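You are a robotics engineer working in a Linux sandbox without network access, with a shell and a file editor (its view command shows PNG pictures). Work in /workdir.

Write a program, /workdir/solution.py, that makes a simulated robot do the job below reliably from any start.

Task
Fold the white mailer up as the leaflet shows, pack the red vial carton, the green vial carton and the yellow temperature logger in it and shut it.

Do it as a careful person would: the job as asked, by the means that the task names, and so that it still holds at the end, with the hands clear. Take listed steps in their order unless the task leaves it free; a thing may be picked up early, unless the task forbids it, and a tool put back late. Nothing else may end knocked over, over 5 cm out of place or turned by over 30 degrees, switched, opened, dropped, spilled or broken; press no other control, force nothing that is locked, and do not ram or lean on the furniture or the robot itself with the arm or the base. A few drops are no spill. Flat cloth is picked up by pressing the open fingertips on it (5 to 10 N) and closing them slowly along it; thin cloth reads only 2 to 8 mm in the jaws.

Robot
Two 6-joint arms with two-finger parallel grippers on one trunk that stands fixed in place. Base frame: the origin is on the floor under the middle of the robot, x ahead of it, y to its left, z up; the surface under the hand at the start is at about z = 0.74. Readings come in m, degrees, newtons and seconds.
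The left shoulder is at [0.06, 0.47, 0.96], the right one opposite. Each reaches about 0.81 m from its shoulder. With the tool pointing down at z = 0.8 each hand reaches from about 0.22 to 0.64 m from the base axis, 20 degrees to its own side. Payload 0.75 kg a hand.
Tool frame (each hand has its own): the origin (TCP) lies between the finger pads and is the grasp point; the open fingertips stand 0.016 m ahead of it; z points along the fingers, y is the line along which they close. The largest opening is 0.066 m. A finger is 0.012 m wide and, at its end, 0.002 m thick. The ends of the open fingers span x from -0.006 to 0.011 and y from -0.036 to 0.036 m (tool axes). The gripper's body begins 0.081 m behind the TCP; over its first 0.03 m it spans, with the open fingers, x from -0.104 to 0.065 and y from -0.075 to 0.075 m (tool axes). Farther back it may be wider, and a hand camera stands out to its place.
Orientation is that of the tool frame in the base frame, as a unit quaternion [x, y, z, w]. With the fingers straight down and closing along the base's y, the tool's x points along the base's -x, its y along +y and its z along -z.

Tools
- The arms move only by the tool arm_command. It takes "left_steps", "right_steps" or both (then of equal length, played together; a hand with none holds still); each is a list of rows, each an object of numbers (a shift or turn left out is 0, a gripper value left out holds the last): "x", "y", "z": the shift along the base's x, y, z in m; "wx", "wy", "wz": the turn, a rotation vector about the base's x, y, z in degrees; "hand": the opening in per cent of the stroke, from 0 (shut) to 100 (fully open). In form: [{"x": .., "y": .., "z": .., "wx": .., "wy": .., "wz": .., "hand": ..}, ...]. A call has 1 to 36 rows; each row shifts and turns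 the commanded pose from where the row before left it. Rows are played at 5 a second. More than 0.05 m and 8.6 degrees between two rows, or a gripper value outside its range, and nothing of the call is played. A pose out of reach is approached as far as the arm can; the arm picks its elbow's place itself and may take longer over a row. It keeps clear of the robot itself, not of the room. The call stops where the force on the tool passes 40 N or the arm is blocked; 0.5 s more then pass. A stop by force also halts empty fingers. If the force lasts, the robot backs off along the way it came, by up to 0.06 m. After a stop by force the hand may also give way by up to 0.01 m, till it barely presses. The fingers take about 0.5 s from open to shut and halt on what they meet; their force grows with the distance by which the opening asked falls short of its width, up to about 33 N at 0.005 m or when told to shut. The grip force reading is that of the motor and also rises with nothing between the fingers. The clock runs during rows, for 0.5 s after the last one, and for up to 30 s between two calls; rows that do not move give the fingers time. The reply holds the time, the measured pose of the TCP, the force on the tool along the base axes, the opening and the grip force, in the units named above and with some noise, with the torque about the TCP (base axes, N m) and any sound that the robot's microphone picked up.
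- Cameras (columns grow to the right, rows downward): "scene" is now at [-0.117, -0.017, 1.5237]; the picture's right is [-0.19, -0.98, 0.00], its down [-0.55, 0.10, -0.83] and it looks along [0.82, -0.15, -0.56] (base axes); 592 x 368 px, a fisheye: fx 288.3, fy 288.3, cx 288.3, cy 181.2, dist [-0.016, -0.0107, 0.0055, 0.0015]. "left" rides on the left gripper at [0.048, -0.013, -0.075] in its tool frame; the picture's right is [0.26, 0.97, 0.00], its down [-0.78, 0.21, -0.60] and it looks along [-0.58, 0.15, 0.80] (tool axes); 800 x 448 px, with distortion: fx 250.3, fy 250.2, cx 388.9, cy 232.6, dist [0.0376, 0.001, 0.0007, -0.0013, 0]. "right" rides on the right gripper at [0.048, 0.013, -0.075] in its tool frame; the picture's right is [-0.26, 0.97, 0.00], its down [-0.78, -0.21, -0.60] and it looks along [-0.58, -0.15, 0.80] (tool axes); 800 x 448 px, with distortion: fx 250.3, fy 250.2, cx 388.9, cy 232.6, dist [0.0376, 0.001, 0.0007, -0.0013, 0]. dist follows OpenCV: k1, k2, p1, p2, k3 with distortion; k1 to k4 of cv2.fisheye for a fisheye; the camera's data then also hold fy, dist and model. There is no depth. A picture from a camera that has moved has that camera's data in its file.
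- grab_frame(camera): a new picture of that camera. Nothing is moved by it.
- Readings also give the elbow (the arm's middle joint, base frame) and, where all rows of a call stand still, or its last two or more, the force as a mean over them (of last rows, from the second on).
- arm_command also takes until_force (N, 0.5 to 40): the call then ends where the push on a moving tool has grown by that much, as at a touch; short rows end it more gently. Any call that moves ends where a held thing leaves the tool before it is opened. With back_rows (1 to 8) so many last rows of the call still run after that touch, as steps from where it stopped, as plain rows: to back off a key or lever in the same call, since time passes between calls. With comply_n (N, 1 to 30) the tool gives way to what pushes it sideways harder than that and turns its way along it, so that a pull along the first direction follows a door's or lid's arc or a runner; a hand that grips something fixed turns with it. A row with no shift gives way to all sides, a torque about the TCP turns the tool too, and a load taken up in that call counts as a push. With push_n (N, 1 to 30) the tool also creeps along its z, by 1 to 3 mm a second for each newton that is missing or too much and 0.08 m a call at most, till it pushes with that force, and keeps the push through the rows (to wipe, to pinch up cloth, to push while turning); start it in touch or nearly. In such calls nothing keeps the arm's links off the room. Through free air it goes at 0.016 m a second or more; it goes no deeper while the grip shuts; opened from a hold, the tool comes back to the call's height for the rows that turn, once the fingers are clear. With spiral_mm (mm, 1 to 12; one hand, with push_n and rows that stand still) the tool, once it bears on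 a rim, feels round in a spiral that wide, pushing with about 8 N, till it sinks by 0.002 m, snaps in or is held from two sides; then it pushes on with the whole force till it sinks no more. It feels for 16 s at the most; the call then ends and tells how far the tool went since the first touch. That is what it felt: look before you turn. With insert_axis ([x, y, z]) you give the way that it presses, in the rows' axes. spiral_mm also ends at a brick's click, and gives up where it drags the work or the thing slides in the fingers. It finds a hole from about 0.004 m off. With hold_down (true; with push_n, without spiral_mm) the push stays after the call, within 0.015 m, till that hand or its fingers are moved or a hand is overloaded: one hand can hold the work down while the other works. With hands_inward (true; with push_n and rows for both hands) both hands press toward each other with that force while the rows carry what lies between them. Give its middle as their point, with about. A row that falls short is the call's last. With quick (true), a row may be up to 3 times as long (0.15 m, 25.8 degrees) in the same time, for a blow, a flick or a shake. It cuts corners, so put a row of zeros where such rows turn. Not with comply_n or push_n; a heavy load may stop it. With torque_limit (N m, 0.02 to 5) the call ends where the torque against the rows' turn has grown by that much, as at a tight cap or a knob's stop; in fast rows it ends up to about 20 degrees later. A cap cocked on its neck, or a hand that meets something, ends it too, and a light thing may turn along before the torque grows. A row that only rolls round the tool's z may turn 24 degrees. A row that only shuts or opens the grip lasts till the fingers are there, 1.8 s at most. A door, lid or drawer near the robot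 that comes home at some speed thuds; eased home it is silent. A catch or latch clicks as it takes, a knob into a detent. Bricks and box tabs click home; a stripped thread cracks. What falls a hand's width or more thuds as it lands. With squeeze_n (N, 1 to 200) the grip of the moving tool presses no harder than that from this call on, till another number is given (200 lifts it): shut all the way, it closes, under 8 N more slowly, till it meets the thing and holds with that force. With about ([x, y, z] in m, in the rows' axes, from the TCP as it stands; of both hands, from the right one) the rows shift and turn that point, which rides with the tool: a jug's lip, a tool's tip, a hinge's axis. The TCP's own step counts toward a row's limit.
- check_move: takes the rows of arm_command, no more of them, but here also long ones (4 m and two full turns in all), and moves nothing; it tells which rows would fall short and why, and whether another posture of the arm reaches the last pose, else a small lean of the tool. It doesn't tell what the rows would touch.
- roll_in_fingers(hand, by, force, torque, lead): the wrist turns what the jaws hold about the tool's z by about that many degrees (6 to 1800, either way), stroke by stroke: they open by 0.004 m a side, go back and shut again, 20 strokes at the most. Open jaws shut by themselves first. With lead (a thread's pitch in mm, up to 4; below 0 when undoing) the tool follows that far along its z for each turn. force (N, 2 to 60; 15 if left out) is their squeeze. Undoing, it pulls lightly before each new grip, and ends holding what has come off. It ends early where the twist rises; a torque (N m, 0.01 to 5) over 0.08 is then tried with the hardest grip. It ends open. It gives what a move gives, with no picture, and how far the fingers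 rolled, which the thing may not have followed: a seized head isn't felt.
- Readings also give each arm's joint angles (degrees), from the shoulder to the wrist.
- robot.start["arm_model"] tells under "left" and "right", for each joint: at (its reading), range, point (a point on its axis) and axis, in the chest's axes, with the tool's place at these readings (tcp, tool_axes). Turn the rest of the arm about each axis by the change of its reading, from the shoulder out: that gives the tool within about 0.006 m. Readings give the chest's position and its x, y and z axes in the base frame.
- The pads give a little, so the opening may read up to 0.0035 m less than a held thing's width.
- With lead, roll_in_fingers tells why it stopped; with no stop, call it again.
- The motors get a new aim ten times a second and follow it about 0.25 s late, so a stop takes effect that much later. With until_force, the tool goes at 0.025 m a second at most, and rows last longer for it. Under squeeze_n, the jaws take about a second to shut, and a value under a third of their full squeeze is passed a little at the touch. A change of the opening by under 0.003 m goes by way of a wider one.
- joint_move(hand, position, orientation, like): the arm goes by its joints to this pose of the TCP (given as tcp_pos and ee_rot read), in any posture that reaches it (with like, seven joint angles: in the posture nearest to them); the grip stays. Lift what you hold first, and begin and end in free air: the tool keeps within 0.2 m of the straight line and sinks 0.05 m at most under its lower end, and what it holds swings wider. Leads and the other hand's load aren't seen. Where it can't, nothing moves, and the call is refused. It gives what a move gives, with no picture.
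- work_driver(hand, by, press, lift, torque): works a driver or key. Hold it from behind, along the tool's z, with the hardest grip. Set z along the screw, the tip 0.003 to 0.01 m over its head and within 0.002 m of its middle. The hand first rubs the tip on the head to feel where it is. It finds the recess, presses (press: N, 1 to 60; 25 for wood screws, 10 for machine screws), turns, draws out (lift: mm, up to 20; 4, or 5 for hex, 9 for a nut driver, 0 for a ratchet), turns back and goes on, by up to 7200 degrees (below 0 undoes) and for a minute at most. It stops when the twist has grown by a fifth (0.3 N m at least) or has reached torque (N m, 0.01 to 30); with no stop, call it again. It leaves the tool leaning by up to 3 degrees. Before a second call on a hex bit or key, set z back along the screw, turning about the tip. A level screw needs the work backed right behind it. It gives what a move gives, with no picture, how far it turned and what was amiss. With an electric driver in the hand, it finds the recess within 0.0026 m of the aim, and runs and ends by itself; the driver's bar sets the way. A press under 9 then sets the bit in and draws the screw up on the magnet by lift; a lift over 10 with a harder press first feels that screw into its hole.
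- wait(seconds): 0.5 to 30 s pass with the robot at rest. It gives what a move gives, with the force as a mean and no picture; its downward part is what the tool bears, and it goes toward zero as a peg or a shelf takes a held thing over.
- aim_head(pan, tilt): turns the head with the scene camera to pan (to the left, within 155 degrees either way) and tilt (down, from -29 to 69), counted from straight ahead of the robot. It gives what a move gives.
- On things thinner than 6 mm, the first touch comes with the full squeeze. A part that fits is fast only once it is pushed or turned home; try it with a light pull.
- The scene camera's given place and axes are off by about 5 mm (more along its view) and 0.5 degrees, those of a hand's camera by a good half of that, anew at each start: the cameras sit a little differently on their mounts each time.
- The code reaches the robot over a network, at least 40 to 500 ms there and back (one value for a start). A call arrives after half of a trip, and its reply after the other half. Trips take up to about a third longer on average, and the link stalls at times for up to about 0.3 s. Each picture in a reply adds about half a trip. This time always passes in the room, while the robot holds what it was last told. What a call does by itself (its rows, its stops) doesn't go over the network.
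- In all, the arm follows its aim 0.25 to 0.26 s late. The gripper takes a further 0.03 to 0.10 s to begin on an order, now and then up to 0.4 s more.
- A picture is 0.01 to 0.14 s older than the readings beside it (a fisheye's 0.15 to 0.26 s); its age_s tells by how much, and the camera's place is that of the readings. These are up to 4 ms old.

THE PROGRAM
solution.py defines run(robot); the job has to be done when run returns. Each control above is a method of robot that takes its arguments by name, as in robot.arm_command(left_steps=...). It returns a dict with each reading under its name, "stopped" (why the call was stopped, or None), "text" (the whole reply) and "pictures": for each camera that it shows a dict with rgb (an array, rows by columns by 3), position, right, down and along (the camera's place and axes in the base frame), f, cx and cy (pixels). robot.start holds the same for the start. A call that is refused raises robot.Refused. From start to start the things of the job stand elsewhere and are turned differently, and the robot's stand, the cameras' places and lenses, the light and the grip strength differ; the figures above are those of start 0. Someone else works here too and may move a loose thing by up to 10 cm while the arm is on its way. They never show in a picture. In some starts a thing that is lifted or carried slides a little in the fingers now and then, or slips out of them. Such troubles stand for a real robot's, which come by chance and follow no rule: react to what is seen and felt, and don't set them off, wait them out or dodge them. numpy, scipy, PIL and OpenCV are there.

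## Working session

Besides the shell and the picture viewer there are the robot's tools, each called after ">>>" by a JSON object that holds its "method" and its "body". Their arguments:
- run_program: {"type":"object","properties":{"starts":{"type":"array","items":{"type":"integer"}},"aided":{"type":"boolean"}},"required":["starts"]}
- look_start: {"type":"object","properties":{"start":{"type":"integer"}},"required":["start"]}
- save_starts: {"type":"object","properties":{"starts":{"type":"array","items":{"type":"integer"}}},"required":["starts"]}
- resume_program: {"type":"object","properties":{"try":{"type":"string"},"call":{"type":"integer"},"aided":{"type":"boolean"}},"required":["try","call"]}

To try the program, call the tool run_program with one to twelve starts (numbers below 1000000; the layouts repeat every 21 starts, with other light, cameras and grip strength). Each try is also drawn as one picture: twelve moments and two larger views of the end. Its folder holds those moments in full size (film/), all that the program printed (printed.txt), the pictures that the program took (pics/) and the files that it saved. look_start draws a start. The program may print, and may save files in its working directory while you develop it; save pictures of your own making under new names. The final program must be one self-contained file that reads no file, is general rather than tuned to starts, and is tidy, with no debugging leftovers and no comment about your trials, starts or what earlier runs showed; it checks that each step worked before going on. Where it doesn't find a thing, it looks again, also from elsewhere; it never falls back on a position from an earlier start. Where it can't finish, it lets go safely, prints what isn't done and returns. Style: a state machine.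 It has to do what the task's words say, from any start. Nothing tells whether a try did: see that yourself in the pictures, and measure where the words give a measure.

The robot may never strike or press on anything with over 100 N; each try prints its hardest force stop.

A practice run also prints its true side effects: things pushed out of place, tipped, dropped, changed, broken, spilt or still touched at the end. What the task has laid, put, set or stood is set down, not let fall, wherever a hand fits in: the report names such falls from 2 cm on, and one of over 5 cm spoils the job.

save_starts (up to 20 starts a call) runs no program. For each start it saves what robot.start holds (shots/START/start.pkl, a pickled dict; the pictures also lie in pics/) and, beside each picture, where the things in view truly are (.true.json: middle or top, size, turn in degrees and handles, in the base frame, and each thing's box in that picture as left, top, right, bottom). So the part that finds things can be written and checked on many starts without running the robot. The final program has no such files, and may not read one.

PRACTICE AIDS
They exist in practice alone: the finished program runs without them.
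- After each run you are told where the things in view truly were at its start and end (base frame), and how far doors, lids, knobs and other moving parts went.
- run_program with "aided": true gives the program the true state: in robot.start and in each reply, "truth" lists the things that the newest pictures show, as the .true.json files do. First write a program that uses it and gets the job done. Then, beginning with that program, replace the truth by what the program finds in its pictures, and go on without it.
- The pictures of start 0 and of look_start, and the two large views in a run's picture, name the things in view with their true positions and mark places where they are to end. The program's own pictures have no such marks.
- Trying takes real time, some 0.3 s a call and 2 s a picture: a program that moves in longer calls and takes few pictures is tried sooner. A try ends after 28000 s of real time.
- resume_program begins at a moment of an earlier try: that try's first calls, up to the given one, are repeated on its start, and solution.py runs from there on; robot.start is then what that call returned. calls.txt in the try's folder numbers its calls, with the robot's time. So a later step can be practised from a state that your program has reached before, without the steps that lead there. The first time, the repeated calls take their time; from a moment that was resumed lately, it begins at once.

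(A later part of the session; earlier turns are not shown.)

```bash
cd /workdir && wc -l dev/*.py tools/*.py && cat dev/job.py
```

```text
   37 dev/calib.py
   63 dev/debug.py
   14 dev/e1.py
    9 dev/e2.py
   25 dev/e3.py
   13 dev/e4.py
   19 dev/e5.py
  252 dev/job.py
  121 dev/job0.py
  107 dev/kin.py
   45 dev/lib0.py
  112 dev/model.py
  362 dev/rig.py
  159 dev/view.py
    7 tools/ang.py
    7 tools/build.py
   37 tools/cal.py
    3 tools/common.py
   17 tools/fric.py
   88 tools/geo.py
   13 tools/grip.py
   17 tools/mont.py
   18 tools/parts.py
   26 tools/rect.py
   15 tools/summ.py
   16 tools/t1.py
    4 tools/t2.py
    8 tools/t3.py
    9 tools/t4.py
   12 tools/t5.py
    9 tools/t6.py
    8 tools/t7.py
    5 tools/t8.py
   18 tools/takes.py
   31 tools/tips.py
   64 tools/vis0.py
 1770 total


# ---------------------------------------------------------------- handling the card

UP = np.array([0, 0, 1.0])


def hold(rig, hand, p, along, closing, camera, width=0.05, force=10):
    """Presses the card down with both fingertips."""
    at = lambda z: rig.box @ pose(mm(*p, z), along, closing, camera)
    off = at(40) @ shift(0, 0, -0.05)
    rig.travel(hand, [off, at(40), at(5)], width)
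    rig.move({hand: [at(40), at(5.5)]}, speed=0.08, settle=1)
    rig.move({hand: at(5)}, speed=0.001, push={hand: (0, 0, -force)})


def let_go(rig, hand, away):
    rig.move({hand: hand.aimed})
    lifted = shift(0, 0, 0.008) @ hand.aimed
    rig.move({hand: [lifted, frame(rig.box[:3, :3] @ away) @ lifted]}, speed=0.1)


def pop(rig, hand, hinge, out, length, lean=0.15, force=7, top=45, rows=2, camera=(-1, 0, 0), then=()):
    """Lifts a flat flap by the friction of one pad on its edge. hinge: a point of the crease; out: toward the edge."""
    box, out = rig.box, np.array(out, float)

    def at(degrees, r):
        a = np.radians(degrees)
        return box @ pose(hinge + r * (np.cos(a) * out + np.sin(a) * UP), -lean * out - UP, UP - out, camera, STROKE)

    def load(degrees):
        a = np.radians(degrees)
        ray, tangent = np.cos(a) * out + np.sin(a) * UP, np.cos(a) * UP - np.sin(a) * out
        return box[:3, :3] @ (1.5 * min(1, degrees / 10) * tangent - force * ray)

    above, end = shift(0, 0, 0.09) @ at(0, length + 0.02), at(top + 10, length - 0.01)
    rig.travel(hand, [above, at(0, length), end] + [key[0] for key in then], STROKE)
    down = -1.5 * UP
    for turn_ in range(2):
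        rig.move({hand: shift(0, 0, 0.012) @ at(0, length + 0.008)})
        rig.move({hand: at(0, length + 0.006)}, speed=0.04, settle=2)
        rig.follow(hand, [(at(0, length + 0.002), down), (at(0, length - 0.002), down),
                          (at(0, length - 0.002), load(0) / 2 + down), (at(0, length - 0.002), load(0))])
        steps = [(at(t * top, length - 0.002 - t * 0.003), load(t * top)) for t in np.arange(1, rows + 1) / rows]
        rig.follow(hand, steps + [(end, load(top) / 2), (end, (0, 0, 0))])
        report(rig, 'top', hand, hand)
        if then and turn_:
            return rig.stroke(hand, then, speed=0.06)
        rig.move({hand: at(25, length + 0.015)}, speed=0.07)
    rig.move({hand: above})


def hold_level(rig, hand, p, along, width=0.04, force=10, camera=UP):
    hold(rig, hand, p, along, cross(along, UP), camera, width, force)


def crease_wall(rig, wall, hand, helper):
    """Pinches the raised ear of the front or back wall, lays the wall over on the floor by it and stands it up."""
    s, f, box = hand.sign, 1 if wall == 'back' else -1, rig.box
    along, u = unit((0, -s * 0.72, -0.69)), f * 103

    def at(degrees):
        panel = folded(wall, {wall: degrees})
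        normal = unit(cross(panel[:3, 0], along))
        return box @ aim(apply(panel, mm(u, s * 90, 1.5)) + 0.009 * cross(panel[:3, 0], normal), along, normal)

    def under(v, z, width, u=f * 88):
        return box @ frame(mm(u, s * v, z) + width / 2 * unit((0, -s * 0.69, 0.72)), (inv(box) @ at(0))[:3, :3])

    arc = [at(a) for a in range(0, 181, 10)]
    entry = [under(190, 80, STROKE), under(158, 12, STROKE), under(150, 5, STROKE)]
    away = arc[9] @ shift(0, 0, -0.12)
    rig.travel(hand, entry + arc + arc[:8:-1] + [away], STROKE)
    rig.move({hand: entry[1:]}, speed=0.08, settle=1)
    rig.move({hand: [under(130, 5, STROKE), under(120, 12, STROKE)]}, speed=0.04)
    rig.move({hand: under(104, 4, 0.028, u)}, speed=0.02, opening={hand: 0.028})
    rig.move({hand: arc[0]}, speed=0.008, opening={hand: 0.006})
    rig.grip({hand: 0}); report(rig, f'pinched {hand.width} {np.degrees(hand.q)}', hand, hand)
    let_go(rig, helper, mm(0, -s * 60, 40))
    hold_level(rig, helper, (f * -10, -s * 150), (-0.3, s * 0.55, -0.78), width=0.03)

    def load(degrees):
        return -UP * np.interp(degrees, (0, 60, 120, 170), (0, 0, 4, 12))

    rig.follow(hand, [(at(a), load(a)) for a in range(6, 151, 6)]); report(rig, f'laid w {hand.width}', hand, None)
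    rig.angles[wall] = 142
    let_go(rig, helper, mm(0, -s * 20, 90)); sync(rig)
    press_wall(rig, wall, helper, hand)


def press_wall(rig, wall, hand, holder):
    """Presses a wall that the other hand has laid over down toward the floor, and lets it rise."""
    s, f, box = hand.sign, 1 if wall == 'back' else -1, rig.box
    along = (-0.3 * (wall == 'back'), -s * 0.15, -1)

    def on(degrees, off=0):
        return box @ pose(apply(folded(wall, {wall: degrees}), mm(f * 108, s * 15, -off)), along, (0, 1, 0), (-f, 0, 0))

    away = frame(box[:3, :3] @ mm(f * 45, 0, 20)) @ on(100)
    rig.travel(hand, [shift(0, 0, 0.06) @ on(142), on(142), on(165), on(100), away], 0.02)
    rig.move({hand: on(142, 5)}, speed=0.06)
    rig.follow(hand, [(on(144), -4 * UP), (on(148), -10 * UP)]); report(rig, f'press', hand, None)
    rig.move({holder: holder.tip})
    rig.grip({holder: 0.02})
    rig.move({holder: holder.aimed @ shift(0, 0, -0.1)}); report(rig, f'off', hand, holder)
    for a, force in ((153, 14), (157, 17), (160, 19)):
        rig.follow(hand, [(on(a), -force * UP)] * 2); report(rig, f'press {a}', hand, holder)
    rig.follow(hand, [(on(a), -max(0, a - 135) / 3 * UP) for a in range(155, 99, -8)])
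    rig.move({hand: away}, speed=0.06)
    if wall == 'back':
        rig.move({hand: frame(box[:3, :3] @ mm(10, s * 170, 30)) @ away})
    rig.angles[wall] = 92


def pop_ear(rig, wall, hand, helper):
    s, f = hand.sign, 1 if wall == 'back' else -1
    hold_level(rig, helper, (f * 82, -s * 35), (-0.2, s * 0.3, -1), width=0.03)
    pop(rig, hand, mm(f * 84, s * 90, 0.6), (0, s, 0), 0.049)


EAR = [(190, -52, -52, 110), (160, -52, -52, 50), (112, -52, -52), (124, -20, -20), (126, 12, -12), (111, 34, -12),
       (88, 38, -10), (73, 28, -8), (72, 14, -6), (72, 0, 0), (72, 0, 0), (73, 26, 0), (82, 37, 2), (115, 37, 2),
       (160, 37, -10, 90)]


def ear_keys(box, wall, s, angle):
    """Keys for folding an ear: the outer finger stays outside the wall while the inner one goes round the crease."""
    return [wall_key(box, wall, s, angle, *key) for key in EAR]


def fold_ear(rig, wall, hand, angle):
    keys = ear_keys(rig.box, wall, hand.sign, angle)
    rig.travel(hand, [key[0] for key in keys], 0)
    rig.stroke(hand, keys[1:3], speed=0.08)
    rig.stroke(hand, keys[3:6]); report(rig, 'half', hand, None)
    rig.stroke(hand, keys[6:11]); report(rig, 'flat', hand, None)
    rig.stroke(hand, keys[11:], speed=0.07); report(rig, 'off', hand, hand)


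def stand_inside(rig, hand, v=38):
    """Holds the floor down, with the backs of the fingers as stops for the front and back walls."""
    hold(rig, hand, (0, hand.sign * v), (0, -hand.sign * 0.25, -1), (1, 0, 0), UP, 0.03, 4)
    rig.grip({hand: 0.051})
    rig.move({hand: shift(0, 0, -0.0005) @ hand.aimed}, speed=0.001, push={hand: -13 * UP})


def slide(rig, goal, v):
    """Presses both hands on the side flaps and slides the mailer to a goal."""
    both = list(rig.hands.values())

    def at(hand, box, z):
        return pose(apply(box, mm(-25, hand.sign * v, z)), (-0.1, -0.7 * hand.sign, -1), (0, 1, 0))

    for hand in both:
        rig.travel(hand, [at(hand, rig.box, 80), at(hand, rig.box, 3), at(hand, goal, 3)], 0)
    rig.move({h: at(h, rig.box, 5) for h in both}, speed=0.07, settle=1)
    rig.move({h: at(h, rig.box, 4) for h in both}, speed=0.003, push={h: -7 * UP for h in both})
    push = {h: 2.5 * unit((at(h, goal, 0) - at(h, rig.box, 0))[:3, 3] + 1e-6) - 7 * UP for h in both}
    rig.move({h: at(h, goal, 4) for h in both}, speed=0.04, push=push)
    rig.move({h: shift(0, 0, 0.003) @ h.tip for h in both})
    rig.move({h: at(h, goal, 80) for h in both}, speed=0.1)
    rig.box = goal


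def side_key(box, s, v, z, lean, width, toward=0.0, push=(0, 0, 0)):
    """The outer fingertip at (v, z), the hand leaning outward."""
    c, n = np.cos(np.radians(lean)), np.sin(np.radians(lean))
    return (box @ pose(mm(-16, s * v, z), (toward, -s * n, -c), (0, -s * c, n), span=width / 1000), width / 1000,
            box[:3, :3] @ push)


LIFT = [(180, 35, 15, 66), (160, 55, 22, 60), (130, 78, 28, 45), (99, 86, 28, 45), (130, 100, 28, 45), (175, 130, 28, 45)]
ROLL = [(260, 70, 52, 0), (232, 25, 52, 0), (185, 28, 52, 0), (160, 52, 50, 0), (128, 75, 45, 0), (97, 82, 42, 0), (99, 68, 42, 26), (99, 55, 40, 60),
        (99, 48, 24, 60, 0.05), (97, 38, 12, 55, 0.25), (96, 28, 7, 40, 0.35), (96, 26, 4, 24, 0.36), (95, 26, 0, 10, 0.36)]


def roll_side(rig, hand):
    s = hand.sign
    lift, roll = ([side_key(rig.box, s, *key) for key in keys] for keys in (LIFT, ROLL))
    roll[-1] = (roll[-2][0], 0, (0, 0, 0))
    pop(rig, hand, mm(0, s * 163.1, 0.6), (0, s, 0), 0.061, force=8, then=lift)
    sync(rig, hand)
    checkpoint(rig, 'lifted')
    roll_over(rig, hand)


def roll_over(rig, hand):
    roll = [side_key(rig.box, hand.sign, *key) for key in ROLL]
    rig.travel(hand, [key[0] for key in roll], 0)
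    for part in (roll[1:6], roll[6:8], roll[8:9]):
        rig.stroke(hand, part); report(rig, f'roll {hand.width}', hand, hand)


def roll_home(rig, hand):
    roll = [side_key(rig.box, hand.sign, *key) for key in ROLL]
    for part in (roll[9:10], roll[10:11], roll[11:12], roll[12:13]):
        rig.stroke(hand, part, speed=0.025); report(rig, f'roll {hand.width}', hand, hand)


def ear_keys_down(box, s, last=92):
    def key(angle, force=0, above=0, out=0):
        u, _, z = apply(folded('back', {'back': angle}) @ turn((1, 0, 0), 90, mm(0, 90, 1.5)), mm(106.8, 126, 1.5))
        tip = pose((0, s * (76 + out) / 1000, z + (2.3 + above) / 1000), (0, -s * 0.92, -0.39), (1, 0, 0), camera=-UP)
        return box @ tip, 2 * (u - 0.0066), -force * UP

    return [key(74, 0, 45, 45), key(74, 0, 25), key(74, 0, 4), key(74, 1), key(82, 9), key(last, 18, -4)]


def stand_walls(rig, hand):
    """Presses on both ears of one side and draws them together, which stands the front and back walls upright."""
    keys = ear_keys_down(rig.box, hand.sign)
    rig.travel(hand, [k[0] for k in keys], keys[0][1])
    rig.move({hand: [keys[1][0], keys[2][0]]}, speed=0.06, settle=1)
    rig.stroke(hand, keys[3:], speed=0.015); report(rig, f'stood {hand.width}', hand, hand)
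    rig.settle([hand]); report(rig, f'stood {hand.width}', hand, hand)


def wall_key(box, wall, s, angle, v, inner, outer, h=40):
    """A key for jaws that reach along a wall from its side, their pads so far inside and outside of it."""
    f = 1 if wall == 'back' else -1
    p = mm(f * (54 + h), s * v, 1.5 + (inner + outer) / 2)
    tip = box @ folded(wall, {wall: angle}) @ pose(p, (-f * 0.39, -s * 0.92, 0), UP, camera=(-f, 0, 0))
    return tip, (inner - outer) / 1000, (0, 0, 0)


def wing_grip(box, s, wall, lid, flip=0):
    """Fingertips on a wing of the lid, just outside its crease."""
    panel, along = folded('lid', {'back': wall, 'lid': lid}), unit((0, -s * 0.9, -0.43))
    normal = unit(cross(panel[:3, 0], along))
    p = apply(panel, mm(170, s * 82, 1.5)) + 0.008 * cross(panel[:3, 0], normal)
    return box @ aim(p, along, normal) @ turn((0, 0, 1), flip)


def hold_floor(rig, hand, u, v, force=14, width=0.05):
    hold(rig, hand, (u, v), (0.3, 0, -1), (0, 1, 0), (1, 0, 0), width, force)


def bend_lid(rig, hand, helper):
    """Bends the lid back, out of the way, by one of its wings."""
    hold(rig, helper, (-40, hand.sign * 30), (0.15, hand.sign * 0.1, -1), (1, 0, 0), UP, 0, 14); sync(rig, hand)
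    arc = [wing_grip(rig.box, hand.sign, 94, lid, FLIP) for lid in range(0, -114, -5)]
    back = shift(0, 0, -0.085)
    rig.travel(hand, [arc[0] @ back] + arc + [arc[10] @ back], 0.04)
    rig.move({hand: arc[0]}, speed=0.06, settle=1)
    rig.grip({hand: 0}); report(rig, f'pinched {hand.width}', hand, hand)
    rig.move({hand: arc[1:]}, speed=0.05); report(rig, f'bent {hand.width}', hand, hand)
    rig.move({hand: arc[:9:-1]}, speed=0.06); report(rig, f'back {hand.width}', hand, hand)
    rig.angles['lid'] = -50
    rig.grip({hand: 0.04})
    rig.move({hand: arc[10] @ back})
    let_go(rig, helper, mm(-10, 0, 90))
FLIP = 0
```

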